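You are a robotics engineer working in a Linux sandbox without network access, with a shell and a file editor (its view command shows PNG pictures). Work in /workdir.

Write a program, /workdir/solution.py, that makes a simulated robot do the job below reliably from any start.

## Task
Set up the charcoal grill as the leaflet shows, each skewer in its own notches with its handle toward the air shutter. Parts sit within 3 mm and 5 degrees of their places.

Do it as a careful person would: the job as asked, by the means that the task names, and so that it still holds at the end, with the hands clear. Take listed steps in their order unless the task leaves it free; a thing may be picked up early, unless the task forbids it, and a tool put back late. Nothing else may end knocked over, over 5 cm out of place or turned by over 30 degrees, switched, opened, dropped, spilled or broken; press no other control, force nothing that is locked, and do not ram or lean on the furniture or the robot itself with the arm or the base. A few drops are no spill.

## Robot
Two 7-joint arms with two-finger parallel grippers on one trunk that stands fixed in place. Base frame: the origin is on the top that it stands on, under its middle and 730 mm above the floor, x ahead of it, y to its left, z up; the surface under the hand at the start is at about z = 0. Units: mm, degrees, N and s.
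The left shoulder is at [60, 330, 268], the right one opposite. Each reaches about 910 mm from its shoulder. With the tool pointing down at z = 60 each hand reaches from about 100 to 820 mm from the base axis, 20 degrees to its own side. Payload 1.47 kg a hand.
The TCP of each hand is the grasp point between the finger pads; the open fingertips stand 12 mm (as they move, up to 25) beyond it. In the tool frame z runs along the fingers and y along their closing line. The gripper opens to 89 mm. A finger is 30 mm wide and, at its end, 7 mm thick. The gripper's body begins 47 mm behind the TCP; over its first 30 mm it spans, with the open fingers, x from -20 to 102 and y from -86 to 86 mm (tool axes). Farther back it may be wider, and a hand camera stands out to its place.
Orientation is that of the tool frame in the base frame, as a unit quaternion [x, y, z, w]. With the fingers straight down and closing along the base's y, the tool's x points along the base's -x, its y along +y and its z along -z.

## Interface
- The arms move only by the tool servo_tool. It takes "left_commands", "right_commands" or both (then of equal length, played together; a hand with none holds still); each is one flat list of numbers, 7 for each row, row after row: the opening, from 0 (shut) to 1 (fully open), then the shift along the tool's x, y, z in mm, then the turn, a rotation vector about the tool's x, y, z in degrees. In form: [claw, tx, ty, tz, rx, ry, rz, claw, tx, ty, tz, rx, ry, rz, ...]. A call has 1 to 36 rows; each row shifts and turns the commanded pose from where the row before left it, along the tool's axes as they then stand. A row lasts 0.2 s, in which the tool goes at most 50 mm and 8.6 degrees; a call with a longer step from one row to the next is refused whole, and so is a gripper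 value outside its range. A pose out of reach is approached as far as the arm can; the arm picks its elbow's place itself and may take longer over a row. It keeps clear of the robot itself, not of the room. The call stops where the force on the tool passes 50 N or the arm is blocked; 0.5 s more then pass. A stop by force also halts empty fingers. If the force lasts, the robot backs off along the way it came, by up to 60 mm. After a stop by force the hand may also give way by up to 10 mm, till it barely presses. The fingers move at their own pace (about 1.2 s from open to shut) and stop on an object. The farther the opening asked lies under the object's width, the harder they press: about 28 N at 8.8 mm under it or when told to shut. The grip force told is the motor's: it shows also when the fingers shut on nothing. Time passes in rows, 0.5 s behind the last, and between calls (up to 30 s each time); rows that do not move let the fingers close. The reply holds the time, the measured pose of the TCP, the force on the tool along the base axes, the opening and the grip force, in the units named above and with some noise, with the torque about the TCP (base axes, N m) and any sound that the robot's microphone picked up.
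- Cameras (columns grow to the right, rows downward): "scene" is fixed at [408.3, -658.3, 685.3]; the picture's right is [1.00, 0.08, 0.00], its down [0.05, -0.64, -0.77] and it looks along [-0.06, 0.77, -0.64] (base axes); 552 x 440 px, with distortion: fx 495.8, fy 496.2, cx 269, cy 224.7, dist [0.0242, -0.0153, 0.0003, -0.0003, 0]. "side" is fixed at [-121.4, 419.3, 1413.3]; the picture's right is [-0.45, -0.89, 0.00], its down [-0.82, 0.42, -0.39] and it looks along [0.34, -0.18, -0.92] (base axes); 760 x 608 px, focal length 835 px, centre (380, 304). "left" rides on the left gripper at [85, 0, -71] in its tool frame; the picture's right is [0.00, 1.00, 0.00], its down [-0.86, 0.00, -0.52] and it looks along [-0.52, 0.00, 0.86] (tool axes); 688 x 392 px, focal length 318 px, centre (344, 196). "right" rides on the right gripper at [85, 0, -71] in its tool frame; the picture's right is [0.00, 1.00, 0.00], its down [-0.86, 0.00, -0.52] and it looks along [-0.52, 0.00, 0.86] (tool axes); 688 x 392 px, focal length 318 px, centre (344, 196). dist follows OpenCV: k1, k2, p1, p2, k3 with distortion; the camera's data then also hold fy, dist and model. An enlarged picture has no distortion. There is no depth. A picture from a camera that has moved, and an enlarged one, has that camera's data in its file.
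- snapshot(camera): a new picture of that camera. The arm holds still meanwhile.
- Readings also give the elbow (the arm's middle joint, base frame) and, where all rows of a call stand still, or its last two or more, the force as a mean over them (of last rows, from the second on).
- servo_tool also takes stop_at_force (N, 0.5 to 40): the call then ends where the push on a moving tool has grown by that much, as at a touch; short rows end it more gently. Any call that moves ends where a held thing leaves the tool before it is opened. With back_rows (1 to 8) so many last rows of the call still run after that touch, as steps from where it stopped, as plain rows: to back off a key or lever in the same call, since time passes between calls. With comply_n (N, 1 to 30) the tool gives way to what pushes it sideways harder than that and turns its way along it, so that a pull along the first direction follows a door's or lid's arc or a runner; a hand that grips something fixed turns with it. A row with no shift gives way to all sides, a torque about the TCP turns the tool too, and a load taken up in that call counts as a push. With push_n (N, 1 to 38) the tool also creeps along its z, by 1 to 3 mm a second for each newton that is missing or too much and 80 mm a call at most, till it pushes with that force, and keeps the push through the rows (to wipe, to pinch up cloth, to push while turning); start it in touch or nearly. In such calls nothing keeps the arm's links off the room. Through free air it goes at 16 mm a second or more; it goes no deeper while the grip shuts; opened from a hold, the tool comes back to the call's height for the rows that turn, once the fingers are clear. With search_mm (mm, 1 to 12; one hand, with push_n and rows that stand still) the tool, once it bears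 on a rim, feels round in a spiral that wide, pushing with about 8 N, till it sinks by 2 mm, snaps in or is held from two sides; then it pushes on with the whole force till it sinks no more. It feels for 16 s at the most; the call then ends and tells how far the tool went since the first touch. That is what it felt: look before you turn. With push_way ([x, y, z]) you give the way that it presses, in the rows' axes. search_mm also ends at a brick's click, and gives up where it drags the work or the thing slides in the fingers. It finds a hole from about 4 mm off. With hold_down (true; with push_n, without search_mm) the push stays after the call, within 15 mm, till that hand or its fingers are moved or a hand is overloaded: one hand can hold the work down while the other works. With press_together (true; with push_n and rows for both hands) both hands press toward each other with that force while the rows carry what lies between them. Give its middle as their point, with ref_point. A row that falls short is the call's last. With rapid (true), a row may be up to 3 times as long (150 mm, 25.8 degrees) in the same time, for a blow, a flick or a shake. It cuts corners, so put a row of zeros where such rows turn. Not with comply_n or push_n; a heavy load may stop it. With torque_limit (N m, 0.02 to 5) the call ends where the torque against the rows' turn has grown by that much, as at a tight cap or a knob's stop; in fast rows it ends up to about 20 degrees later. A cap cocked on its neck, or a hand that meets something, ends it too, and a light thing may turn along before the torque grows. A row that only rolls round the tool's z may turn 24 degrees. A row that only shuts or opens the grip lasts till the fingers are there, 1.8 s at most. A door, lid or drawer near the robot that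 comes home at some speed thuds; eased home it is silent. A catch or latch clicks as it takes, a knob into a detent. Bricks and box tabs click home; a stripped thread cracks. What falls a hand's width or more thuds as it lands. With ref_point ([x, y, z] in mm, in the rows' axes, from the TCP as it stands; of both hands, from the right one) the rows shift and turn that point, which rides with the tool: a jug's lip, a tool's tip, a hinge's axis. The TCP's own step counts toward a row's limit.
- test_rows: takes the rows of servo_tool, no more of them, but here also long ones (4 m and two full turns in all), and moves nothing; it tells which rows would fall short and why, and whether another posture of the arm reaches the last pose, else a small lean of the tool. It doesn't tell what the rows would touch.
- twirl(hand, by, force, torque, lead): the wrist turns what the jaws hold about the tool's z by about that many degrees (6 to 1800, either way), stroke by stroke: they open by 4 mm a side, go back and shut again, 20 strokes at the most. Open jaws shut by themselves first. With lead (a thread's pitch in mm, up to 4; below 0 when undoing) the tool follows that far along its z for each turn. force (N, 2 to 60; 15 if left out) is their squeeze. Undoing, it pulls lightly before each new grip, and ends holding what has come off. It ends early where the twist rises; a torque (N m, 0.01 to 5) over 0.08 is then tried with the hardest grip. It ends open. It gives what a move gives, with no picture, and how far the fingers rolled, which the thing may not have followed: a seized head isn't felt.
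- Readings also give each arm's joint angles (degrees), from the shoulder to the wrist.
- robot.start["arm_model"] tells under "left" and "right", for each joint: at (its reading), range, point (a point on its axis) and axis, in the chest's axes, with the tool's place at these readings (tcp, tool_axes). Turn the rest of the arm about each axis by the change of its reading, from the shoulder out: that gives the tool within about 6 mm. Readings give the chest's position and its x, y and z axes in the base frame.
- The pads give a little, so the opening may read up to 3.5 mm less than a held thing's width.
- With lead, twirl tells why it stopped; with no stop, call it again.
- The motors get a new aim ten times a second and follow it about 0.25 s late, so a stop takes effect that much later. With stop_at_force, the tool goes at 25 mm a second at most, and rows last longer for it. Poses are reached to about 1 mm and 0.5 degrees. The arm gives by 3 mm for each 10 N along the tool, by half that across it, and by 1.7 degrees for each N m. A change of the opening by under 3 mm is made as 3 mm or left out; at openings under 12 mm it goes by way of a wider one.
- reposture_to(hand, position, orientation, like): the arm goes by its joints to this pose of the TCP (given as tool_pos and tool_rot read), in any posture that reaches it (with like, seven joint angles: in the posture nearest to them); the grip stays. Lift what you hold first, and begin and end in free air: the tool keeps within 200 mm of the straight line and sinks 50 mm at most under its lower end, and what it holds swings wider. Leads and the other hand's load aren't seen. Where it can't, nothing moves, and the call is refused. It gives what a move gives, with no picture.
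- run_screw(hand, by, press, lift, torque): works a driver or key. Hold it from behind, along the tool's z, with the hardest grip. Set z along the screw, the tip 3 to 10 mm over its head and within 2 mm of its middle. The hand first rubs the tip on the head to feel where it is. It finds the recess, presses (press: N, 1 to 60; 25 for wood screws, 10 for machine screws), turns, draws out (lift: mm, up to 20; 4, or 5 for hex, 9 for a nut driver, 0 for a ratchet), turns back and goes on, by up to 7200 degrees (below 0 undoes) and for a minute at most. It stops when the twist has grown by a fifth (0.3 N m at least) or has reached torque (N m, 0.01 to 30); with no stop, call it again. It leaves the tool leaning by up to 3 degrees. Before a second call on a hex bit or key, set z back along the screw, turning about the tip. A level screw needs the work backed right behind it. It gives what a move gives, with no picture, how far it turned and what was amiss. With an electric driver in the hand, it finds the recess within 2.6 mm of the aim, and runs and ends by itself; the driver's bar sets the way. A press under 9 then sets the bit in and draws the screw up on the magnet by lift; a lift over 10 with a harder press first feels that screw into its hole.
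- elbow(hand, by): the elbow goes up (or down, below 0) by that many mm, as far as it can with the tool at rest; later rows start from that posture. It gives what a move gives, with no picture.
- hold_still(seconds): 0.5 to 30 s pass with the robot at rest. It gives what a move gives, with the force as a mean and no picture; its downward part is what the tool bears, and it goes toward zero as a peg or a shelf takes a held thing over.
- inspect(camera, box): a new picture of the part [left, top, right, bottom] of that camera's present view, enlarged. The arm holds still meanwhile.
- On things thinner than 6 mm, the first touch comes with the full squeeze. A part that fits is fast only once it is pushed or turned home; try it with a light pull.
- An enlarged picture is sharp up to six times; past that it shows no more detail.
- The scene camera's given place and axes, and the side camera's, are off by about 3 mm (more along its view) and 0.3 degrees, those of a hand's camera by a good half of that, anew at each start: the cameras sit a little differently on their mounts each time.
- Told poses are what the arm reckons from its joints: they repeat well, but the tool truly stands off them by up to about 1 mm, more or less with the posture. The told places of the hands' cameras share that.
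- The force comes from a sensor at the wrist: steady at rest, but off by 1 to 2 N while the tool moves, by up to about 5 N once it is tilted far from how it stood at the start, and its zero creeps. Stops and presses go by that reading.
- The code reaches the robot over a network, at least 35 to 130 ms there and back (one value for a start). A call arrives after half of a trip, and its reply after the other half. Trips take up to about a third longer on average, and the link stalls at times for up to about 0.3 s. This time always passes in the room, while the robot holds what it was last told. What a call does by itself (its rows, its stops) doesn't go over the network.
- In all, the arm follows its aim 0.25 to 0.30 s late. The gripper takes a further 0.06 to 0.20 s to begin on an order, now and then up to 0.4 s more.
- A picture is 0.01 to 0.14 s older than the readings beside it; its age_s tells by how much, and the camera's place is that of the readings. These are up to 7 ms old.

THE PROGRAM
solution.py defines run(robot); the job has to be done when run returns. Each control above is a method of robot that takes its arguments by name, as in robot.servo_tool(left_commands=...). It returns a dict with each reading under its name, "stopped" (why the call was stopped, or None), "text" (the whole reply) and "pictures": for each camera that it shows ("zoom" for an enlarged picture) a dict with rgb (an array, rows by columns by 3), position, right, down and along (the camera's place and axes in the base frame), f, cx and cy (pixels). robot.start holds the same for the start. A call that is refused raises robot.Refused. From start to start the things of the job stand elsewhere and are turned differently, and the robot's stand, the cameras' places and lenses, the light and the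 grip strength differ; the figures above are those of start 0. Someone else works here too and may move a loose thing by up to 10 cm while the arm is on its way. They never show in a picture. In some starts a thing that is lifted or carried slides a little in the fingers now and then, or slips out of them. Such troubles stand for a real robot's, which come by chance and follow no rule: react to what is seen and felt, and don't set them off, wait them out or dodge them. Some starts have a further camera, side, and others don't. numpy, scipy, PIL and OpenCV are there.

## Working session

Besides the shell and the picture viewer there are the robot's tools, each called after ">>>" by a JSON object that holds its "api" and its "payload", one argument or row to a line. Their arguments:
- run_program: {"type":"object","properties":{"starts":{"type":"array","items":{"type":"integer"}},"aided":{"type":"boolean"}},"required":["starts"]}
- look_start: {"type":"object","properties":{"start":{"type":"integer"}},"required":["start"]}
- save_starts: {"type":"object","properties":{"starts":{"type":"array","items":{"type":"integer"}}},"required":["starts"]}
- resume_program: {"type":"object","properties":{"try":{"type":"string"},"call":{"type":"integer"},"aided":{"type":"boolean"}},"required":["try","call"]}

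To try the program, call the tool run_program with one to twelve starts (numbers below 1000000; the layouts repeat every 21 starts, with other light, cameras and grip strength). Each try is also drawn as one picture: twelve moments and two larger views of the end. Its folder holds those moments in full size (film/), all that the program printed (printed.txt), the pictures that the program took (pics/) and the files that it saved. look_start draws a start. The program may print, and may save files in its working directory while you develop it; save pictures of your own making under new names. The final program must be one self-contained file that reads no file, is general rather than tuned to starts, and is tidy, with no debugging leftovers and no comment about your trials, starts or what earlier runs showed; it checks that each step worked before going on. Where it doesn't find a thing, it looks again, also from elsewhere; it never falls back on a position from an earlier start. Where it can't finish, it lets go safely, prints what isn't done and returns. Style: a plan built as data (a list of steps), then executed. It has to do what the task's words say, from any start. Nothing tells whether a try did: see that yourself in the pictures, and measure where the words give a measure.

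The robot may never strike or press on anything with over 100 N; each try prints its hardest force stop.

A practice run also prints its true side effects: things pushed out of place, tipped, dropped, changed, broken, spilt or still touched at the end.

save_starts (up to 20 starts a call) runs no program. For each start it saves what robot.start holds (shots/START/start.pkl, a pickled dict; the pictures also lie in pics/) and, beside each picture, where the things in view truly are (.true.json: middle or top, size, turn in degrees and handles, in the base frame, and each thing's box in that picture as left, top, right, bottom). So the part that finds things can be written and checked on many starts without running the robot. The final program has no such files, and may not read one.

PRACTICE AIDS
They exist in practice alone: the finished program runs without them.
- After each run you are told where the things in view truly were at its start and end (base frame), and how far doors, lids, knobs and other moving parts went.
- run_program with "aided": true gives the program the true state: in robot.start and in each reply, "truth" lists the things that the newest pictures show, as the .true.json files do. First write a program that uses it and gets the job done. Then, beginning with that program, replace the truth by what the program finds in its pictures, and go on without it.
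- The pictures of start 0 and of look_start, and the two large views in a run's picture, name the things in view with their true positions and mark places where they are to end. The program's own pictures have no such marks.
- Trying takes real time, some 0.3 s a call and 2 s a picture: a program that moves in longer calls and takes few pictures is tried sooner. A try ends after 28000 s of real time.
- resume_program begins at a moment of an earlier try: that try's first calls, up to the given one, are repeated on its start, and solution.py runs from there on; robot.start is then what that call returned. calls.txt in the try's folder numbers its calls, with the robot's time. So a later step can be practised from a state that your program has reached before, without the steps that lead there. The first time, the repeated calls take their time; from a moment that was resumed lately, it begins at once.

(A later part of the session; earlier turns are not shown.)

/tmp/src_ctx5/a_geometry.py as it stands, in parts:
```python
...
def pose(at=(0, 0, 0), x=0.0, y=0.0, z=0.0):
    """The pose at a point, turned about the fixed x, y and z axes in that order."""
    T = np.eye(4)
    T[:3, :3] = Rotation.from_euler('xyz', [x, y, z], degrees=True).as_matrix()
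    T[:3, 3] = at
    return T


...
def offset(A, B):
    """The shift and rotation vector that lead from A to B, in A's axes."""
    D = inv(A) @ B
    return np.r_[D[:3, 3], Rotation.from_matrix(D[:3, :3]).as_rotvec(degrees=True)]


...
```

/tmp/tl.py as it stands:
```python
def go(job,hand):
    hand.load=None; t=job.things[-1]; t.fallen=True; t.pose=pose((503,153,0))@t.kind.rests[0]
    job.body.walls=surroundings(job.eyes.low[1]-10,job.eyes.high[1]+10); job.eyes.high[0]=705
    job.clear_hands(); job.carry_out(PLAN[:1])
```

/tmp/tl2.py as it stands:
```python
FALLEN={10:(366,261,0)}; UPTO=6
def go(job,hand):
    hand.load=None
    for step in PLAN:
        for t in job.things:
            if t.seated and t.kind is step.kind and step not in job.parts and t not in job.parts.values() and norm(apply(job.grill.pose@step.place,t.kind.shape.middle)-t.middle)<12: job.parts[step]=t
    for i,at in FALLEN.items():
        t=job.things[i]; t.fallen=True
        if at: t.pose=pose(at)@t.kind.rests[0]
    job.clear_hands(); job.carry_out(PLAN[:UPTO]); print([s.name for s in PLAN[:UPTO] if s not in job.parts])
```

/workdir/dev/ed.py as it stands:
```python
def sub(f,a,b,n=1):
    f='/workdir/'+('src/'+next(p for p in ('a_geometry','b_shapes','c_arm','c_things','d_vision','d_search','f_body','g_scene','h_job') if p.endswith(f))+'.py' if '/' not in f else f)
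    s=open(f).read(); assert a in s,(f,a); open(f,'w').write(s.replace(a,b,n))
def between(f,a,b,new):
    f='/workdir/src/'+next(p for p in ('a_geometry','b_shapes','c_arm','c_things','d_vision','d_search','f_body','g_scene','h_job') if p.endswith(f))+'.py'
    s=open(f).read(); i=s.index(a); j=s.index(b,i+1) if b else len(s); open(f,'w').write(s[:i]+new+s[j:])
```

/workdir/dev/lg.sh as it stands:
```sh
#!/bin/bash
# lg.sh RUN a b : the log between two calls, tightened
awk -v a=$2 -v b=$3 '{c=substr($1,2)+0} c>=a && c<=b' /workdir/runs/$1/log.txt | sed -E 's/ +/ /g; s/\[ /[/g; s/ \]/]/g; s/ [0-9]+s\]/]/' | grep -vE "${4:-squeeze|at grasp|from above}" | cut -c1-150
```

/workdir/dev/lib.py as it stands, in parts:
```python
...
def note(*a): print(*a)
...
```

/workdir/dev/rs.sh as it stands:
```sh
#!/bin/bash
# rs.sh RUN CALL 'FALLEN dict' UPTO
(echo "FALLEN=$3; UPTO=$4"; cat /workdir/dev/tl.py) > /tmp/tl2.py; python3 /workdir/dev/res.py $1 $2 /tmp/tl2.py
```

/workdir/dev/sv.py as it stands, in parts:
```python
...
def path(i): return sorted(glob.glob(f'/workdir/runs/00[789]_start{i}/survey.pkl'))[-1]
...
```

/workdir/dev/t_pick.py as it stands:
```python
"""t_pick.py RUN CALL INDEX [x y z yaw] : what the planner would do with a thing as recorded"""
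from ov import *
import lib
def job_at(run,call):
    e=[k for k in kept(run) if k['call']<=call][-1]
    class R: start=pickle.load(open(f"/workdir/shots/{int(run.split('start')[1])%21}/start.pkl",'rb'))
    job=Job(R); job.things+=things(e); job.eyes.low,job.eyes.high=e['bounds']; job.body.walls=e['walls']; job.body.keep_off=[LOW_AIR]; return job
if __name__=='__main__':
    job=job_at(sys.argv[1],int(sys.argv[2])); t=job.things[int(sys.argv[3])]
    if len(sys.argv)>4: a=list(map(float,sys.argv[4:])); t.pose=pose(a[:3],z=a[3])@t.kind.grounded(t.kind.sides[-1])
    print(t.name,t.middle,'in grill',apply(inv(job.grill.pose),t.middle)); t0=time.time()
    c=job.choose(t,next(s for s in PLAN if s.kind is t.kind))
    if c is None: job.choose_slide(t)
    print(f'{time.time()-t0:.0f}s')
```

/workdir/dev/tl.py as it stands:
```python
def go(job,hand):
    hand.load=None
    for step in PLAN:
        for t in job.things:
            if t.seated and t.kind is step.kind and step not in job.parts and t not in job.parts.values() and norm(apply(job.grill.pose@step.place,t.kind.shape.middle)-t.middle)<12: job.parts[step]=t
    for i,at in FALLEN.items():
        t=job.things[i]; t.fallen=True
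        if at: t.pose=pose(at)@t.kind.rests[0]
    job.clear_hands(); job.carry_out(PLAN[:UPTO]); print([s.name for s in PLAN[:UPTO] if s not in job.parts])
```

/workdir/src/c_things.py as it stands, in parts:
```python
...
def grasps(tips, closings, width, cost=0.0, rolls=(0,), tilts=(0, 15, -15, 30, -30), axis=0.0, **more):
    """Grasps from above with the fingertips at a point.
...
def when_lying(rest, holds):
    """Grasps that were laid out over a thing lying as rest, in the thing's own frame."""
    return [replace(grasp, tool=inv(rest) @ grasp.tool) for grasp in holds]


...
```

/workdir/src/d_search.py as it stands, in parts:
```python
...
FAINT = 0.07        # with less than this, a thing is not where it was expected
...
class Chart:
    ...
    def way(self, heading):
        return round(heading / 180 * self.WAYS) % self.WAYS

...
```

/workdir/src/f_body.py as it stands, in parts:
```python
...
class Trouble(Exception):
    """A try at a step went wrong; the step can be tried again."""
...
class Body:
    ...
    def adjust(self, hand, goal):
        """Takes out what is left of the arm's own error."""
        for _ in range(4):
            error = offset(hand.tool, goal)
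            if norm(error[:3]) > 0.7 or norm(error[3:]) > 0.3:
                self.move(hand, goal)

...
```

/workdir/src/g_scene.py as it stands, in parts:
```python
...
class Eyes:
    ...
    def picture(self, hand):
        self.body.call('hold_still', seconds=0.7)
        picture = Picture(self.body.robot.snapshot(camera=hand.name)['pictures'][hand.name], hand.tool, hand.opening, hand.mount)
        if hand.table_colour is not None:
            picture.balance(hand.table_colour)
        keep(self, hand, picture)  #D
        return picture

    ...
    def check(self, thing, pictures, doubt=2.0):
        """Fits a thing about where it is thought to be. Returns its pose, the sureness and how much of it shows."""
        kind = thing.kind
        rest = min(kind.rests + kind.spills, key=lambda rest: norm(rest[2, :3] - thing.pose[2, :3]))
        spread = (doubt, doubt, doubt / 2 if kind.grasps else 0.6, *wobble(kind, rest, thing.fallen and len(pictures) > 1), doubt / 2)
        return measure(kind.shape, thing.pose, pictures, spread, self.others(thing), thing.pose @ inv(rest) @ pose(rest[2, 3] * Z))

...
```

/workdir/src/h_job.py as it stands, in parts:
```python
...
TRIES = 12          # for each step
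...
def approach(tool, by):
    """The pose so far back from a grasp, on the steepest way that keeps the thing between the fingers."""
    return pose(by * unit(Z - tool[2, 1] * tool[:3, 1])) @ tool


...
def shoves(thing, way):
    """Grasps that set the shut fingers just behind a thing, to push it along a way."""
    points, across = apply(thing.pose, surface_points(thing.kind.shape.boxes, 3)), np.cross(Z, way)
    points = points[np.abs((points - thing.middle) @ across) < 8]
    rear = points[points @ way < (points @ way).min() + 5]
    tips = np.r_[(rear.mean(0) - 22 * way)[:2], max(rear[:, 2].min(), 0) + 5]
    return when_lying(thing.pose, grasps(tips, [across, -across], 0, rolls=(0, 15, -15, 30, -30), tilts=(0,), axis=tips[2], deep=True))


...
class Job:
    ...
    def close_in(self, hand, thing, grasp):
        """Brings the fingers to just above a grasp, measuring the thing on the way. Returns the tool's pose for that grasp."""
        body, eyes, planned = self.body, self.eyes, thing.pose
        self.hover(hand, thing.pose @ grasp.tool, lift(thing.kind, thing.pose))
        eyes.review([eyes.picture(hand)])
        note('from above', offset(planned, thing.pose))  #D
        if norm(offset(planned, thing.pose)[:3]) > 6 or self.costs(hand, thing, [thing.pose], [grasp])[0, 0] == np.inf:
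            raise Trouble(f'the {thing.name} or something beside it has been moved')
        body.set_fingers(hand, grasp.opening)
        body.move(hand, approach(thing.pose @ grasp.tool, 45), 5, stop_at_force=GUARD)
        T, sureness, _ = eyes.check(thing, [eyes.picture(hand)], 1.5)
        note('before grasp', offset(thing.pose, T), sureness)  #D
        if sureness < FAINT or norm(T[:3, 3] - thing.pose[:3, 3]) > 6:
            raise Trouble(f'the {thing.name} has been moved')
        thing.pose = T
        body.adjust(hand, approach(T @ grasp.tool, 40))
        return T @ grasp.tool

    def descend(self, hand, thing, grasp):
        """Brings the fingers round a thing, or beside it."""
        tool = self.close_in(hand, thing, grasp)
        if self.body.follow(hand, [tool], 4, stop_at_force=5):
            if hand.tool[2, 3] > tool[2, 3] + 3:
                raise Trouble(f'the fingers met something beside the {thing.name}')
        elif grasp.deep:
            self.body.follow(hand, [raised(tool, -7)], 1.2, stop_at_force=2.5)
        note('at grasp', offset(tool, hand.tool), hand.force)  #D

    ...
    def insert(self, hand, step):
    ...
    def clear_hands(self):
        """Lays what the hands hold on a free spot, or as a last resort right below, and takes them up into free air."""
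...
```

View /workdir/v/a.png

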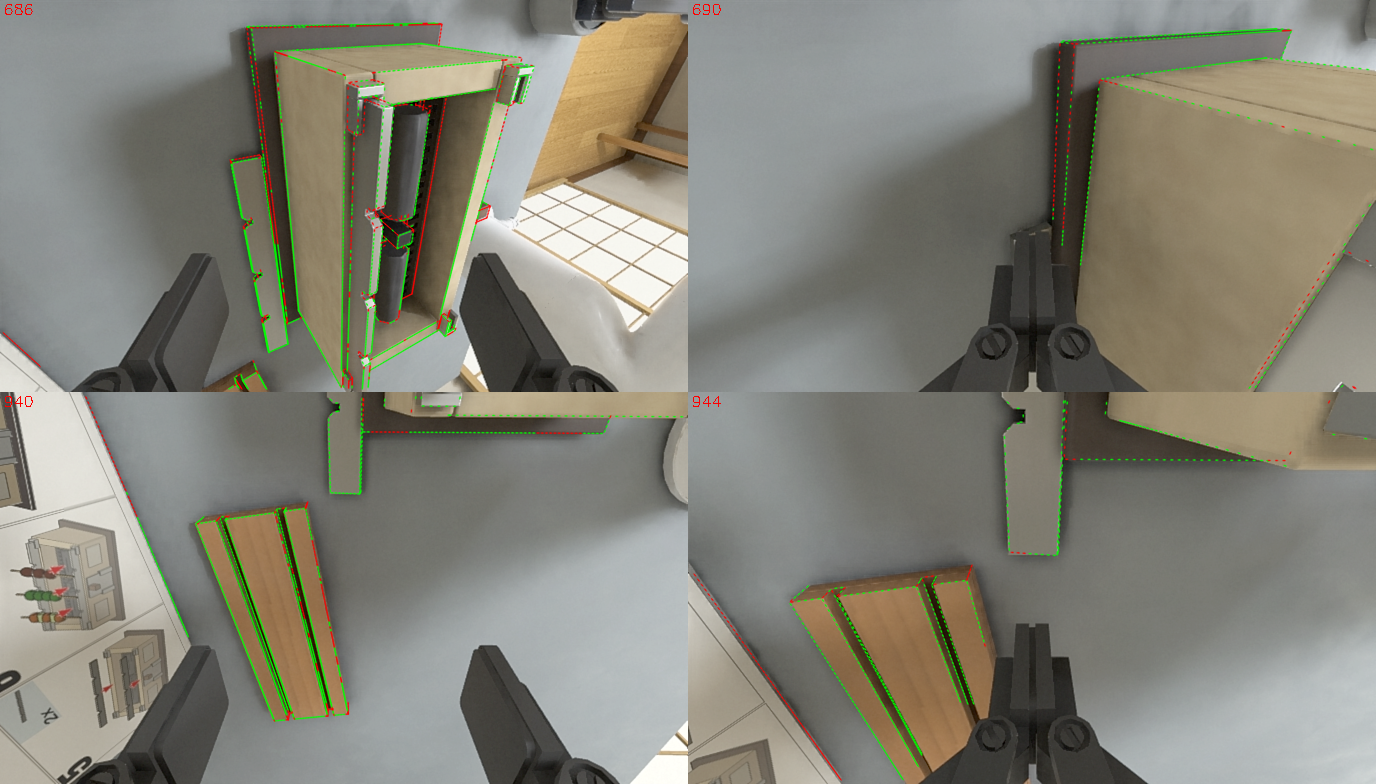

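```bash
cd /workdir; cat > /tmp/e.py <<'E'
import sys; sys.path.insert(0,'/workdir/dev')
from ed import *
between('job','''        T, sureness, _ = eyes.check(thing, [eyes.picture(hand)], 1.5)''','''    def descend''','''        T, sureness, share = eyes.check(thing, [eyes.picture(hand)], 1.5)
        note('before grasp', offset(thing.pose, T), sureness, share)  #D
        if sureness > FAINT and norm(T[:3, 3] - thing.pose[:3, 3]) < 6:
            thing.pose = T
        elif grasp.width or share > 0.25:
            raise Trouble(f'the {thing.name} has been moved')
        body.adjust(hand, approach(thing.pose @ grasp.tool, 40))
        return thing.pose @ grasp.tool

''')
sub('job','''    return when_lying(thing.pose, grasps(tips, [across, -across], 0, rolls=(0, 15, -15, 30, -30), tilts=(0,), axis=tips[2], deep=True))''',
'''    return when_lying(thing.pose, [shove for closing, cost in ((-across, 0), (across, 2))
                                   for shove in grasps(tips, [closing], 0, cost, (0, 15, -15, 30, -30), (0,), tips[2], deep=True)])''')
sub('job','''    """Grasps that set the shut fingers just behind a thing, to push it along a way."""''','''    """Grasps that set the shut fingers just behind a thing, to push it along a way; best with the camera in front."""''')
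sub('dev/tl.py','job.clear_hands(); job.carry_out','globals().update(TRIES=6); job.clear_hands(); job.carry_out')
E
dev/py /tmp/e.py; dev/py dev/t_pick.py 042_start29 683 10; dev/rs.sh 042_start29 676 '{10:(366,261,0)}' 6
```

```text
rail [367.11 261.63   3.84] in grill [-70.35  96.12   3.38]
push [-2.   99.98  0.  ] left 3 4.998520958820993 20
6s
2114 lines
call 676
```

>>> {"api": "resume_program", "payload": {
  "try": "042_start29",
  "call": 676
}}

```text
start 29: the program ran to its end; ended at 1472 s after 114 calls; force stops 0; side effects: grill shutter was dropped, not set down; grill coal0 was dropped, not set down; grill coal1 was dropped, not set down; grill rail1 was dropped, not set down; grill rail0 was dropped, not set down; picture: runs/044_start29/film.png
truly, at the start (base frame, mm): clay table grill middle [268.0, 190.0, 62.0], turned -89.0 degrees; iron fire grate middle [206.0, 577.0, 16.0], turned 37.0 degrees; air shutter middle [570.0, 71.0, 4.0], turned 172.0 degrees; notched rail middle [395.0, 522.0, 20.0], turned -81.0 degrees; charcoal stick middle [557.0, -124.0, 13.0], turned -90.0 degrees; notched rail middle [442.0, 529.0, 20.0], turned -81.0 degrees; charcoal stick middle [484.0, -160.0, 13.0], turned -7.0 degrees; chicken skewer middle [258.0, -115.0, 21.0], turned -88.0 degrees; pepper skewer middle [544.0, -257.0, 13.0], turned -92.0 degrees; meatball skewer middle [241.0, -24.0, 21.0], turned -87.0 degrees; shutter stand middle [445.0, -35.0, 20.0], turned -90.0 degrees; skewer plate middle [259.0, -90.0, 5.0], turned -87.0 degrees
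truly, at the end (base frame, mm): clay table grill middle [268.0, 190.0, 62.0], turned -89.0 degrees; iron fire grate middle [273.0, 190.0, 82.0], turned 91.0 degrees; air shutter middle [190.0, 189.0, 60.0], turned -89.0 degrees; notched rail middle [330.0, 192.0, 124.0], turned -89.0 degrees; charcoal stick middle [273.0, 130.0, 84.0], turned 91.0 degrees; notched rail middle [365.0, 261.0, 3.0], turned -89.0 degrees; charcoal stick middle [270.0, 252.0, 84.0], turned -89.0 degrees; chicken skewer middle [258.0, -115.0, 21.0], turned -88.0 degrees; pepper skewer middle [544.0, -257.0, 13.0], turned -92.0 degrees; meatball skewer middle [241.0, -24.0, 21.0], turned -87.0 degrees; shutter stand middle [446.0, -37.0, 20.0], turned -87.0 degrees; skewer plate middle [259.0, -90.0, 5.0], turned -87.0 degrees; leaflet middle [634.0, 400.0, 133.0], turned -84.0 degrees; rail holder middle [418.0, 525.0, 9.0], turned -81.0 degrees
front rail into its brackets: the rail has been moved
front rail into its brackets: the rail has been moved
front rail into its brackets: the rail has been moved
front rail into its brackets: the rail has been moved
front rail into its brackets: the rail has been moved
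front rail into its brackets: the rail has been moved
['front rail into its brackets']
```

```bash
cd /workdir; dev/lg.sh 044_start29 0 5000 "squeeze" | head -70
```

```text
[683] seen rail [354.1 261.4 4.6] -88.8 up [-0. -1. -0.04] 0.26
[683] push [-2.05 99.98 0.] left 3 5.49 20
[687] from above [-0. 0. 0. -0. -0. 0.]
[691] before grasp [0.25 0.03 0.16 0.01 -0.06 0.] 0.05 0.26
[691] TROUBLE the rail has been moved
[700] seen rail [353.7 261.2 5.] -88.7 up [-0. -1. -0.07] 0.27
[700] push [-2.23 99.98 0.] left 3 5.36 20
[704] from above [0. 0. 0. 0. 0. -0.]
[708] before grasp [0.13 0.1 0.23 0.03 -0.04 0.01] 0.05 0.26
[708] TROUBLE the rail has been moved
[717] seen rail [353.2 261.1 3.8] -88.7 up [0. -1. -0.04] 0.23
[730] seen rail [353.7 260.9 5.8] -88.8 up [-0.01 -1. -0.08] 0.25
[730] push [-0.51 24.99 0.] left 3 4.65 20
[734] from above [0. 0. 0. -0. -0. 0.]
[738] before grasp [-0.4 0.08 0.17 0.02 -0.04 0.01] 0.05 0.26
[738] TROUBLE the rail has been moved
[746] seen rail [353.6 261. 4.4] -88.8 up [0. -1. -0.04] 0.24
[746] push [-2.14 99.98 0.] left 3 4.65 20
[750] from above [0. -0. 0. 0. 0. -0.]
[754] before grasp [-0.12 0.01 0.16 -0.01 -0.1 0.] 0.05 0.26
[754] TROUBLE the rail has been moved
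[763] seen rail [353.8 261.7 3.9] -88.7 up [0. -1. -0.04] 0.14
[763] push [-2.23 99.98 0.] left 3 6.77 20
[767] from above [0. -0. 0. 0. -0. -0.]
[771] before grasp [0.32 -0.02 0.01 0.01 -0.01 -0.01] 0.05 0.26
[771] TROUBLE the rail has been moved
[780] seen rail [353.5 261.1 4.4] -88.7 up [-0. -1. -0.04] 0.28
[780] push [-2.2 99.98 0.] left 3 5.08 20
[784] from above [0. 0. 0. -0. -0. 0.]
[788] before grasp [-0.15 -0.03 0.14 -0.02 -0.05 -0.01] 0.05 0.26
[788] TROUBLE the rail has been moved
[790] cpu 139.79
```

```bash
cd /workdir; cat > /tmp/e.py <<'E'
import sys; sys.path.insert(0,'/workdir/dev')
from ed import *
sub('job','elif grasp.width or share > 0.25:','elif grasp.width:')
sub('job','''T, sureness, share = eyes.check(thing, [eyes.picture(hand)], 1.5)
        note('before grasp', offset(thing.pose, T), sureness, share)''','''T, sureness, _ = eyes.check(thing, [eyes.picture(hand)], 1.5)
        note('before grasp', offset(thing.pose, T), sureness)''')
E
dev/py /tmp/e.py; dev/rs.sh 042_start29 676 '{10:(366,261,0)}' 6
```

```text
2114 lines
call 676
```

>>> {"api": "resume_program", "payload": {
  "try": "042_start29",
  "call": 676
}}

```text
start 29: the program ran to its end; ended at 1402 s after 128 calls; force stops 0; side effects: grill shutter was dropped, not set down; grill coal0 was dropped, not set down; grill coal1 was dropped, not set down; grill rail1 was dropped, not set down; grill rail0 was dropped, not set down; picture: runs/045_start29/film.png
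truly, at the start (base frame, mm): clay table grill middle [268.0, 190.0, 62.0], turned -89.0 degrees; iron fire grate middle [206.0, 577.0, 16.0], turned 37.0 degrees; air shutter middle [570.0, 71.0, 4.0], turned 172.0 degrees; notched rail middle [395.0, 522.0, 20.0], turned -81.0 degrees; charcoal stick middle [557.0, -124.0, 13.0], turned -90.0 degrees; notched rail middle [442.0, 529.0, 20.0], turned -81.0 degrees; charcoal stick middle [484.0, -160.0, 13.0], turned -7.0 degrees; chicken skewer middle [258.0, -115.0, 21.0], turned -88.0 degrees; pepper skewer middle [544.0, -257.0, 13.0], turned -92.0 degrees; meatball skewer middle [241.0, -24.0, 21.0], turned -87.0 degrees; shutter stand middle [445.0, -35.0, 20.0], turned -90.0 degrees; skewer plate middle [259.0, -90.0, 5.0], turned -87.0 degrees
truly, at the end (base frame, mm): clay table grill middle [268.0, 190.0, 62.0], turned -89.0 degrees; iron fire grate middle [273.0, 190.0, 82.0], turned 91.0 degrees; air shutter middle [190.0, 189.0, 60.0], turned -89.0 degrees; notched rail middle [330.0, 192.0, 124.0], turned -89.0 degrees; charcoal stick middle [273.0, 130.0, 84.0], turned 91.0 degrees; notched rail middle [213.0, 189.0, 124.0], turned 91.0 degrees; charcoal stick middle [270.0, 252.0, 84.0], turned -89.0 degrees; chicken skewer middle [258.0, -115.0, 21.0], turned -88.0 degrees; pepper skewer middle [544.0, -257.0, 13.0], turned -92.0 degrees; meatball skewer middle [241.0, -24.0, 21.0], turned -87.0 degrees; shutter stand middle [446.0, -37.0, 20.0], turned -87.0 degrees; skewer plate middle [259.0, -90.0, 5.0], turned -87.0 degrees
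[]
```

```bash
cd /workdir; dev/lg.sh 045_start29 0 5000 "squeeze" | head -70
```

```text
[683] seen rail [354.1 261.4 4.6] -88.8 up [-0. -1. -0.04] 0.26
[683] push [-2.05 99.98 0.] left 3 5.49 20
[687] from above [-0. 0. 0. -0. -0. 0.]
[691] before grasp [0.21 0.06 0.27 0.01 -0.07 0.] 0.05
[694] at grasp [0.18 1.14 2.91 0.25 0.08 0.06] [-2.2 0.3 1.1]
[695] slid [104.9 0.43 1.59 0.33 -0.04 -0.07] [-1.3 -0.4 1.2]
[704] seen rail [351.2 360.7 3.5] -88.8 up [-0. -1. -0.04] 0.24
[704] choose rail left 0 0 cost inf pick [11.7 inf] put [0. 0.]
[704] stage left 32 [408. 200. 3.] 22.51
[707] from above [0.26 -0.33 -0.19 0.01 -0.04 -0.01]
[711] before grasp [0.49 -0.38 0.58 0.01 0. -0.02] 0.29
[717] at grasp [0.1 0.89 3.33 -0.05 0.05 0.17] [-1.9 0. 1.4]
[723] in hand [-0.4 0.33 -0.17] [0. 3.03 0.05] 0.29 0.3 [-1.7 0.1 -1.6]
[729] laid [0.35 -1.32 -0.15 -0.16 0.02 -0.13]
[738] seen rail [407.5 200.4 3.9] -90.1 up [-0. -1. -0.06] 0.33
[738] choose rail left 31 0 cost 1.1 pick [1.1 1.1] put [0. 0.]
[741] from above [0.4 -0.46 -0.19 0.01 -0.01 -0.01]
[745] before grasp [-0.11 -0.36 0.23 0.02 -0.08 -0.01] 0.34
[751] at grasp [-0.42 0.52 3.29 -0.02 0.01 0.11] [-2. 0. 1.8]
[757] in hand [0.02 0.14 0.05] [-0.42 3.01 0.02] 0.36 0.36 [-2. -0.1 -1.6]
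[758] meeting [324.54 -53.82 274.51] 155.0 0 0.38
[768] to take [-0.21 0.98 0.12 -0.07 0.18 -0.21] 0.29
[771] to take [-0.2 0.07 0.06 0.01 -0. 0.07] 0.26
[786] in hand [-0.06 0.06 0.22] [0.15 0.17 0.23] 0.21 0.25 [0.5 -0.6 -2.8]
[786] grill [-0.2 0.07 0.51 -0.01 0. 0.46] 0.24
[789] in hand [-0.02 0.03 0.3] [0.15 0.17 0.23] 0.23 0.28 [0.5 -0.6 -3.2]
[789] grill [-0.12 -0.27 0.45 -0.02 0.01 -0.09] 0.26
[792] entry [0.59 -0.2 0.24 -0.16 -0. 0.01] [0.6 -0.5 -2.9] [0.21 0.1 0.]
[793] lowered [0.45 0.14 7.58 0.24 -0.09 0.01] [0.6 -0.7 -3.1] [0.24 0.1 0.]
[794] lowered [0.25 0.04 7.18 0.24 -0.09 0.01] [0.3 -1. -2.9] [0.24 0.06 0.]
[795] STOPPED servo_tool stopped in row 3 (right hand): it sank and bears again, or is held from two sides; the commanded pose is now the measured one
[795] felt [-1.08 -0.19 -0.33 0.33 1.29 -0.23] [0.7 -0.9 -0.4] [0.02 0.06 0.05]
[804] PLACED front rail into its brackets [-0.54 -1.62 1.07 -0.52 -0.1 0.18] 0.23 1.0
[804] still air shutter into its guides [-0.02 -1.32 -0.39 0.68 0.04 0.04] 0.19 1.0
[804] still grate onto the ledges [-0.12 -1.06 -1.21 0.34 -0.26 -0.14] 0.1 0.82
[804] still first charcoal stick onto the grate [-0.7 -0.02 0.34 0.13 -0.03 -0.23] 0.29 1.0
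[804] still second charcoal stick onto the grate [-0.6 -0.71 -0.49 -0.06 -0. 0.04] 0.26 1.0
[804] still back rail into its brackets [0.57 -0.35 -0.51 0.19 -0.37 0.19] 0.3 1.0
[804] cpu 30.28
```

```bash
cd /workdir; dev/lg.sh 042_start28 1002 1200 "still" | head -70; for n in 1071 1072 1073 1074 1075 1076 1077 1078 1079 1080 1081 1082 1083 1084 1085 1086; do grep "^$n " runs/042_start28/replies.txt | sed -E 's/left_[a-z_ ]+: (\[[^]]*\]|[-0-9.]+) \| //g; s/right_(joint angles|elbow): \[[^]]*\]//g; s/chest.*//' | cut -c1-520; done
```

```text
[1013] seen meatball skewer [469. 163. 14.] up [0. 0.01 1.] 0.39 | true ([462.0, 161.0, 13.0], -72.0, 0) 8
[1013] choose meatball skewer left 0 0 cost 0.0 pick [0. 1.] put [0. 1.]
[1016] from above [-0.46 -0.1 -0.05 0.68 0. 0.09]
[1020] before grasp [0.48 0.2 -0.01 -0.6 0. -0.01] 0.36
[1022] at grasp [-0.12 -0.16 0.28 -0.31 0.06 -0.11]
[1028] squeeze [1.3, 1.0, 1.5, 1.1, 1.6] 23.8
[1031] in hand [-0.13 0.2 0.38] [-0.22 0.28 0.06] 0.2 0.21 [0.2 -0.4 0.7]
[1033] DROP meatball skewer [447. 151. 179.] 20.72
[1040] squeeze [0.0, 0.1, 0.1, 0.1, 0.0] 23.0
[1040] TROUBLE the meatball skewer slipped out of the fingers
[1050] seen meatball skewer [434. 172. 12.] up [0. 0. 1.] 0.3 | true ([426.0, 171.0, 13.0], -166.0, 90) 8
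[1050] choose meatball skewer right 55 0 cost 2.0 pick [1. 1.] put [1. 1.]
[1060] from above [-0.38 -0.22 -0.08 -0.58 -0. -0.03]
[1064] before grasp [-0.42 0.51 0.08 0.38 -0. 0.02] 0.3
[1067] at grasp [-0.06 0.3 -0.09 0.13 -0.02 -0.1]
[1073] squeeze [0.1, 0.5, 0.2, 0.3, 0.1] 22.7
[1075] STOPPED servo_tool stopped in row 1 (right hand): the held thing left the tool; the commanded pose is now the measured one
[1080] squeeze [0.0, 0.0, 0.0, 0.0, 0.1] 22.0
[1082] STOPPED servo_tool stopped in row 1 (right hand): the held thing left the tool; the commanded pose is now the measured one
[1087] squeeze [0.0, 0.3, 0.0, 0.3, 0.2] 19.4
[1088] TROUBLE the fingers missed the meatball skewer
[1105] seen meatball skewer [434. 173. 12.] up [0. 0. 1.] 0.18 | true ([427.0, 171.0, 13.0], 106.0, 90) 7
[1105] choose meatball skewer left 52 0 cost 2.4 pick [1.2 2.2] put [1. 2.]
[1108] from above [0.33 0.48 -0.08 -0.25 0. -0.01]
[1112] before grasp [-0.01 -0.73 0.13 0.58 0. -0.] 0.18
[1117] at grasp [0.19 -0.42 0.61 -0.21 -0.24 0.14]
[1123] squeeze [0.0, 0.1, 0.1, 0.1, 0.0] 23.0
[1130] squeeze [0.0, 0.2, 0.1, 0.1, 0.1] 21.2
[1137] squeeze [0.2, 1.2, 0.5, 0.9, 1.1] 19.4
[1143] squeeze [0.9, 0.3, 0.2, 1.1, 1.3] 19.4
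[1149] squeeze [0.7, 0.6, 0.6, 0.3, 0.6] 19.4
[1150] in hand [0.23 0.58 0.8] [0.27 0.17 -0.24] 0.15 0.15 [0.2 -0.2 0.6]
[1154] in hand [0.42 0.45 0.34] [0.27 0.17 -0.24] 0.19 0.19 [0.1 -0.2 0.7]
[1154] grill [0.55 -0.47 -0.19 0. -0. 0.11] 0.27
[1160] squeeze [0.8, 0.4, 0.4, 0.5, 0.1] 19.4
[1162] in hand [0.28 0.39 0.42] [0.27 0.17 -0.24] 0.19 0.19 [0.1 -0.2 0.7]
[1162] grill [-0.11 0.3 -0.01 0.03 0. -0.03] 0.28
[1169] squeeze [0.9, 0.8, 0.6, 0.3, 0.7] 19.4
[1169] entry [0.36 -0.13 -0.11 0.13 0.12 0.01] [0. -0.4 0.7] [0.05 -0.03 -0.03]
[1170] lowered [-0.29 0.17 -1.91 0.13 0.12 0.01] [0.1 -0.4 1.] [0.03 -0.03 -0.02]
[1186] PLACED meatball skewer into the right notches [-0.03 0.58 -0.48 -0.4 -0. 0.18] 0.31 1.0
[1186] cpu 210.77
1071 hold_still {'seconds': 0.5} clock: 1831.7 | right_tool_pos: [453.5, 178.2, 30.1] | right_tool_rot: [-0.125, 0.992, -0.001, 0.001] | right_ft_force: [-0.1, -0.1, 0.1] | right_mean force: [-0.03, -0.09, 0.1] | right_moment: [0.03, 0.0, 0.0] | right_grip_width: 22.7 | right_grip_force: 0.2 |  |  | 
1072 hold_still {'seconds': 0.5} clock: 1832.8 | right_tool_pos: [453.5, 178.2, 30.1] | right_tool_rot: [-0.125, 0.992, -0.001, 0.001] | right_ft_force: [0.0, -0.1, 0.1] | right_mean force: [-0.04, -0.09, 0.11] | right_moment: [0.02, 0.0, 0.01] | right_grip_width: 22.7 | right_grip_force: 0.3 |  |  | 
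1073 hold_still {'seconds': 0.5} clock: 1833.8 | right_tool_pos: [453.5, 178.2, 30.1] | right_tool_rot: [-0.125, 0.992, -0.001, 0.001] | right_ft_force: [0.0, -0.1, 0.1] | right_mean force: [-0.02, -0.09, 0.11] | right_moment: [0.03, 0.02, 0.01] | right_grip_width: 22.7 | right_grip_force: 0.1 |  |  | 
1074 servo_tool {'right_commands': (1, [0.41, 0.0, 0.0, 0.0, 0.0, 0.0, 0.0])} clock: 1834.8 | right_tool_pos: [453.5, 178.2, 30.1] | right_tool_rot: [-0.125, 0.992, -0.001, 0.001] | right_ft_force: [0.0, -0.1, 0.2] | right_mean force: [0.03, -0.13, 0.17] | right_moment: [0.02, 0.01, 0.0] | right_grip_width: 36.0 | right_grip_force: 0.0 |  |  | right joints allow a turn about the tool's z of: [340.0, -50.0] | 
1075 servo_tool {'right_commands': (1, [0.24, 0.0, 0.0, 0.0, 0.0, 0.0, 0.0])} clock: 1836.7 | right_tool_pos: [453.5, 178.3, 30.1] | right_tool_rot: [-0.125, 0.992, -0.001, 0.001] | right_ft_force: [0.0, -0.1, 0.1] | right_mean force: [0.03, -0.14, 0.29] | right_moment: [0.01, 0.01, 0.01] | right_grip_width: 22.0 | right_grip_force: 0.0 |  |  | right joints allow a turn about the tool's z of: [340.0, -50.0] | 
1076 hold_still {'seconds': 0.5} clock: 1837.7 | right_tool_pos: [453.6, 178.3, 30.2] | right_tool_rot: [-0.125, 0.992, -0.001, 0.001] | right_ft_force: [0.0, 0.0, 0.1] | right_mean force: [0.05, -0.12, 0.17] | right_moment: [0.01, 0.01, 0.01] | right_grip_width: 22.0 | right_grip_force: 0.0 |  |  | 
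1077 hold_still {'seconds': 0.5} clock: 1838.8 | right_tool_pos: [453.6, 178.3, 30.2] | right_tool_rot: [-0.125, 0.992, -0.001, 0.001] | right_ft_force: [0.0, -0.1, 0.1] | right_mean force: [0.05, -0.11, 0.18] | right_moment: [0.02, 0.0, 0.0] | right_grip_width: 22.0 | right_grip_force: 0.0 |  |  | 
1078 hold_still {'seconds': 0.5} clock: 1839.8 | right_tool_pos: [453.5, 178.3, 30.2] | right_tool_rot: [-0.125, 0.992, -0.001, 0.001] | right_ft_force: [0.1, -0.1, 0.2] | right_mean force: [0.08, -0.11, 0.14] | right_moment: [0.02, 0.02, 0.0] | right_grip_width: 22.0 | right_grip_force: 0.0 |  |  | 
1079 hold_still {'seconds': 0.5} clock: 1840.9 | right_tool_pos: [453.5, 178.3, 30.2] | right_tool_rot: [-0.125, 0.992, -0.001, 0.001] | right_ft_force: [0.1, -0.1, 0.1] | right_mean force: [0.08, -0.11, 0.16] | right_moment: [0.01, 0.01, 0.01] | right_grip_width: 22.0 | right_grip_force: 0.0 |  |  | 
1080 hold_still {'seconds': 0.5} clock: 1842.0 | right_tool_pos: [453.5, 178.3, 30.2] | right_tool_rot: [-0.125, 0.992, -0.001, 0.001] | right_ft_force: [0.1, -0.1, 0.2] | right_mean force: [0.09, -0.11, 0.16] | right_moment: [0.01, 0.01, 0.01] | right_grip_width: 22.0 | right_grip_force: 0.1 |  |  | 
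1081 servo_tool {'right_commands': (1, [0.41, 0.0, 0.0, 0.0, 0.0, 0.0, 0.0])} clock: 1843.2 | right_tool_pos: [453.5, 178.3, 30.1] | right_tool_rot: [-0.125, 0.992, -0.001, 0.001] | right_ft_force: [0.2, -0.1, 0.3] | right_mean force: [0.1, -0.13, 0.2] | right_moment: [0.01, 0.02, 0.01] | right_grip_width: 36.0 | right_grip_force: 0.1 |  |  | right joints allow a turn about the tool's z of: [340.0, -50.0] | 
1082 servo_tool {'right_commands': (1, [0.22, 0.0, 0.0, 0.0, 0.0, 0.0, 0.0])} clock: 1845.1 | right_tool_pos: [453.5, 178.3, 30.1] | right_tool_rot: [-0.125, 0.992, -0.001, 0.001] | right_ft_force: [0.0, -0.1, 0.4] | right_mean force: [0.09, -0.13, 0.26] | right_moment: [0.01, -0.01, 0.0] | right_grip_width: 20.9 | right_grip_force: 1.6 |  |  | right joints allow a turn about the tool's z of: [340.0, -50.0] | 
1083 hold_still {'seconds': 0.5} clock: 1846.2 | right_tool_pos: [453.5, 178.3, 30.1] | right_tool_rot: [-0.125, 0.992, -0.001, 0.001] | right_ft_force: [0.0, -0.2, 0.1] | right_mean force: [0.06, -0.17, 0.35] | right_moment: [0.02, 0.0, 0.01] | right_grip_width: 22.3 | right_grip_force: 0.0 |  |  | 
1084 hold_still {'seconds': 0.5} clock: 1847.2 | right_tool_pos: [453.5, 178.3, 30.1] | right_tool_rot: [-0.125, 0.992, -0.001, 0.001] | right_ft_force: [0.0, -0.2, 0.1] | right_mean force: [0.07, -0.15, 0.17] | right_moment: [0.03, 0.01, 0.0] | right_grip_width: 19.4 | right_grip_force: 0.3 |  |  | 
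1085 hold_still {'seconds': 0.5} clock: 1848.3 | right_tool_pos: [453.5, 178.3, 30.1] | right_tool_rot: [-0.125, 0.992, -0.001, 0.001] | right_ft_force: [0.0, -0.1, 0.1] | right_mean force: [0.05, -0.17, 0.14] | right_moment: [0.02, 0.01, 0.01] | right_grip_width: 19.4 | right_grip_force: 0.0 |  |  | 
1086 hold_still {'seconds': 0.5} clock: 1849.4 | right_tool_pos: [453.5, 178.3, 30.1] | right_tool_rot: [-0.125, 0.992, -0.001, 0.001] | right_ft_force: [0.0, -0.1, 0.1] | right_mean force: [0.04, -0.15, 0.13] | right_moment: [0.02, 0.01, 0.0] | right_grip_width: 19.4 | right_grip_force: 0.3 |  |  | 
```

```bash
cd /workdir; dev/py dev/ov.py 042_start28 1048n 1048 1066n 1066 1095n 1098n
```

```text
(no output)
```

View /workdir/v/a.png

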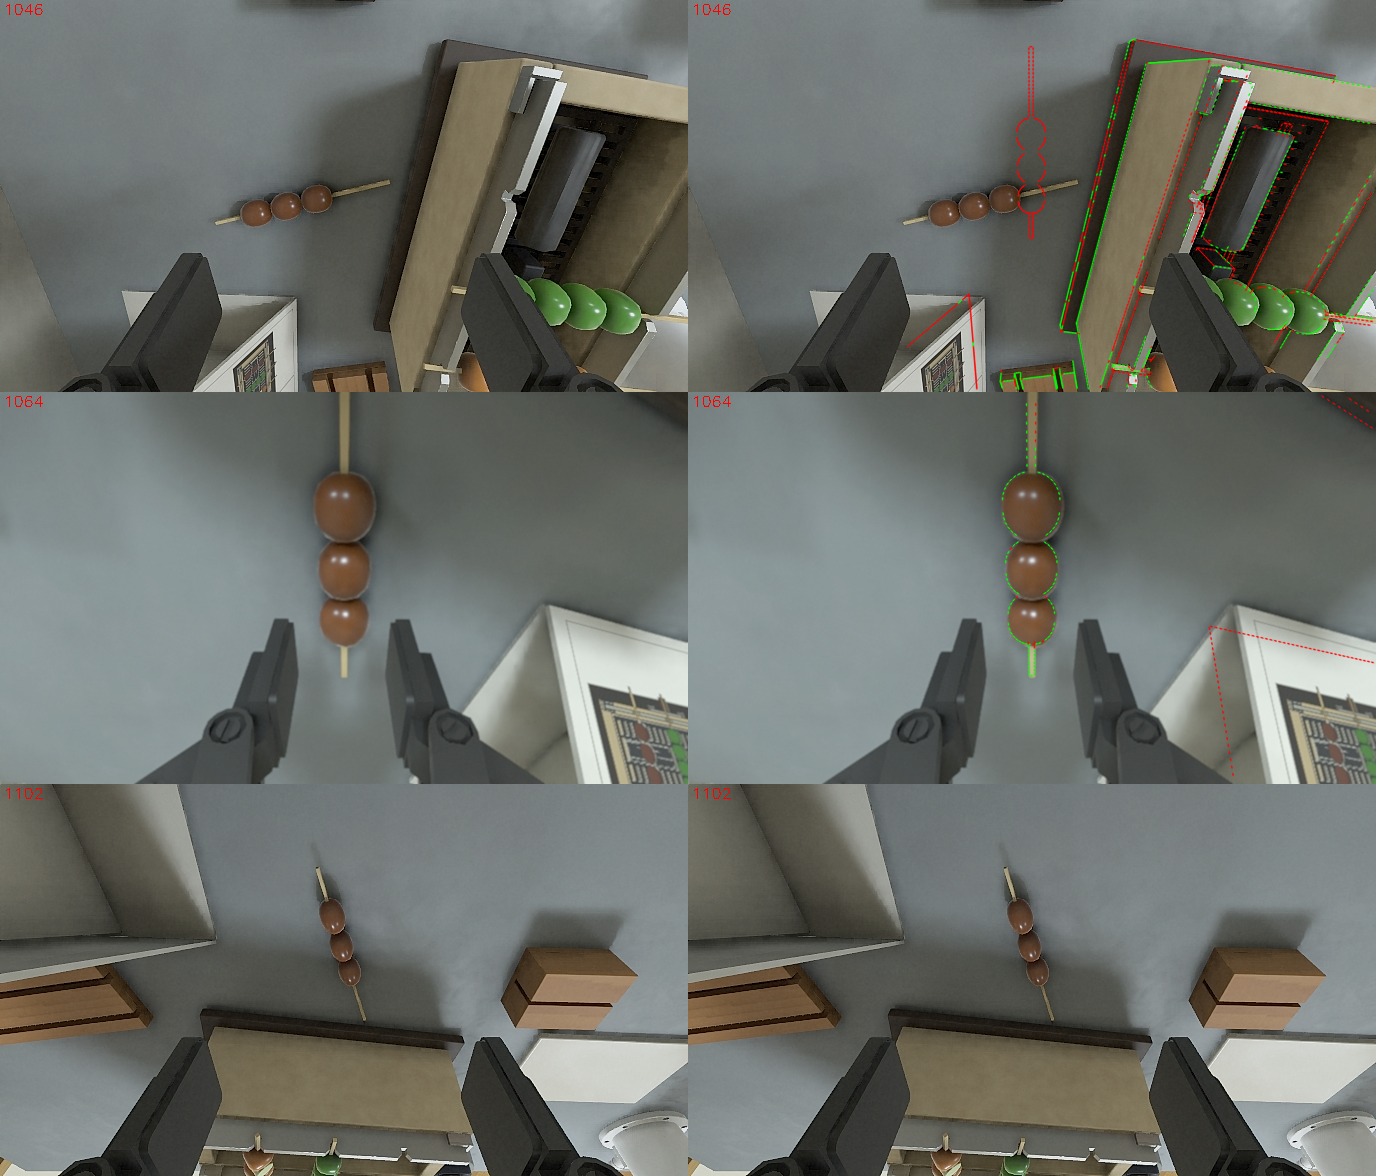

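```bash
cd /workdir; for d in runs/0*_start*; do [ -f $d/log.txt ] && awk -v d=${d#runs/} '/choose meatball/{on=1; printf "%s %s %s:", d,$6,$7} on&&/squeeze/{s=$0; sub(/.*squeeze/,"",s); printf "%s;", s} on&&/(in hand|TROUBLE)/{on=0; print ""}' $d/log.txt; done | cut -c1-220; for n in 1067 1068 1069; do grep "^$n " runs/042_start28/replies.txt | sed -E 's/left_[a-z_ ]+: (\[[^]]*\]|[-0-9.]+) \| //g; s/right_(joint angles|elbow): \[[^]]*\]//g; s/chest.*//' | cut -c1-520; done;  for n in 1023 1075 1082; do grep "^$n " runs/042_start28/replies.txt | sed -E 's/[a-z_ ]+: \[[^]]*\] \| //g' | cut -c1-900; done
```

```text
013_start3 right 0:
013_start3 left 1:
016_start0 right 50:
016_start12 right 55:
016_start12 left 50:
016_start12 left 52:
016_start12 right 56:
032_start100 right 72: [2.0, 2.8, 2.7, 3.3, 2.5] 24.1;
032_start100 right 50: [1.2, 1.8, 1.2, 1.2, 0.7] 23.4; [1.4, 1.6, 1.3, 1.6, 1.6] 23.4;
032_start101 left 50: [0.1, 0.3, 0.4, 1.2, 0.3] 23.7; [1.8, 1.1, 1.3, 1.7, 1.3] 22.1;
032_start103 right 0: [0.9, 1.5, 1.3, 1.2, 1.4] 23.6;
034_start21 right 50: [1.6, 2.0, 1.4, 1.0, 1.7] 23.2;
034_start21 left 55: [0.1, 0.0, 0.1, 0.1, 0.0] 22.8; [1.3, 1.6, 1.6, 1.3, 0.7] 21.2;
034_start22 right 50: [0.0, 0.7, 0.7, 0.3, 0.2] 23.7; [1.3, 1.1, 0.9, 0.9, 1.1] 22.1; [1.4, 1.0, 0.8, 1.3, 0.9] 22.1;
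034_start22 left 82: [1.7, 1.7, 1.7, 1.7, 1.5] 24.0;
034_start22 left 52: [1.2, 1.4, 1.1, 1.5, 1.2] 23.7;
042_start27 left 52: [0.1, 0.0, 0.1, 0.1, 0.1] 22.8; [0.9, 1.3, 1.7, 1.5, 1.8] 21.6;
042_start27 right 51: [1.3, 0.9, 0.7, 1.0, 0.9] 23.2;
042_start28 right 50:
042_start28 left 0: [1.3, 1.0, 1.5, 1.1, 1.6] 23.8;
042_start28 right 55: [0.1, 0.5, 0.2, 0.3, 0.1] 22.7; [0.0, 0.0, 0.0, 0.0, 0.1] 22.0; [0.0, 0.3, 0.0, 0.3, 0.2] 19.4;
042_start28 left 52: [0.0, 0.1, 0.1, 0.1, 0.0] 23.0; [0.0, 0.2, 0.1, 0.1, 0.1] 21.2; [0.2, 1.2, 0.5, 0.9, 1.1] 19.4; [0.9, 0.3, 0.2, 1.1, 1.3] 19.4; [0.7, 0.6, 0.6, 0.3, 0.6] 19.4;
042_start30 left 5: [0.9, 1.1, 0.7, 1.7, 0.4] 23.2; [1.0, 1.6, 1.4, 1.8, 1.7] 23.2;
1067 servo_tool {'right_commands': (10, [0.41, 0.03, -0.02, 3.99, 0.02, 0.01, -0.01]), 'stop_at_force': 5} clock: 1827.5 | right_tool_pos: [454.2, 178.7, 30.3] | right_tool_rot: [-0.125, 0.992, -0.001, 0.001] | right_ft_force: [0.1, 0.2, 0.0] | right_moment: [-0.03, 0.02, 0.01] | right_grip_width: 36.4 | right_grip_force: 0.1 |  |  | right joints allow a turn about the tool's z of: [340.0, -50.0] | 
1068 servo_tool {'right_commands': (1, [0.26, 0.0, 0.0, 0.0, 0.0, 0.0, 0.0])} clock: 1828.5 | right_tool_pos: [453.7, 178.3, 30.6] | right_tool_rot: [-0.125, 0.992, -0.001, 0.001] | right_ft_force: [0.0, -0.2, -0.3] | right_mean force: [0.17, 0.16, 0.15] | right_moment: [0.03, 0.0, 0.01] | right_grip_width: 22.0 | right_grip_force: 9.9 |  |  | right joints allow a turn about the tool's z of: [340.0, -50.0] | 
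1069 hold_still {'seconds': 0.5} clock: 1829.6 | right_tool_pos: [453.5, 178.2, 30.1] | right_tool_rot: [-0.125, 0.992, -0.001, 0.001] | right_ft_force: [-0.1, -0.1, 0.2] | right_mean force: [0.0, -0.08, 0.25] | right_moment: [0.02, -0.01, 0.01] | right_grip_width: 22.7 | right_grip_force: 0.1 |  |  | 
1023 servo_tool {'left_commands': (1, [0.26, 0.0, 0.0, 0.0, 0.0, 0.0, 0.0])} clock: 1757.5 |left_grip_width: 23.8 | left_grip_force: 1.0 |right_grip_width: 88.6 | right_grip_force: 0.1 |left joints allow a turn about the tool'chest axes: [[1.0, 0.0, 0.0], [0.0, 1.0, 0.0], [0.0, 0.0, 1.0]] | stops so far: 5, the hardest at 95 N
1075 servo_tool {'right_commands': (1, [0.24, 0.0, 0.0, 0.0, 0.0, 0.0, 0.0])} clock: 1836.7 |left_grip_width: 88.9 | left_grip_force: 0.0 |right_grip_width: 22.0 | right_grip_force: 0.0 |right joints allow a turn about the tool'chest axes: [[1.0, 0.0, 0.0], [0.0, 1.0, 0.0], [0.0, 0.0, 1.0]] | stops so far: 5, the hardest at 95 N | stopped in row 1 (right hand): the held thing left the tool; the commanded pose is now the measured one
1082 servo_tool {'right_commands': (1, [0.22, 0.0, 0.0, 0.0, 0.0, 0.0, 0.0])} clock: 1845.1 |left_grip_width: 88.9 | left_grip_force: 0.1 |right_grip_width: 20.9 | right_grip_force: 1.6 |right joints allow a turn about the tool'chest axes: [[1.0, 0.0, 0.0], [0.0, 1.0, 0.0], [0.0, 0.0, 1.0]] | stops so far: 5, the hardest at 95 N | stopped in row 1 (right hand): the held thing left the tool; the commanded pose is now the measured one
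```

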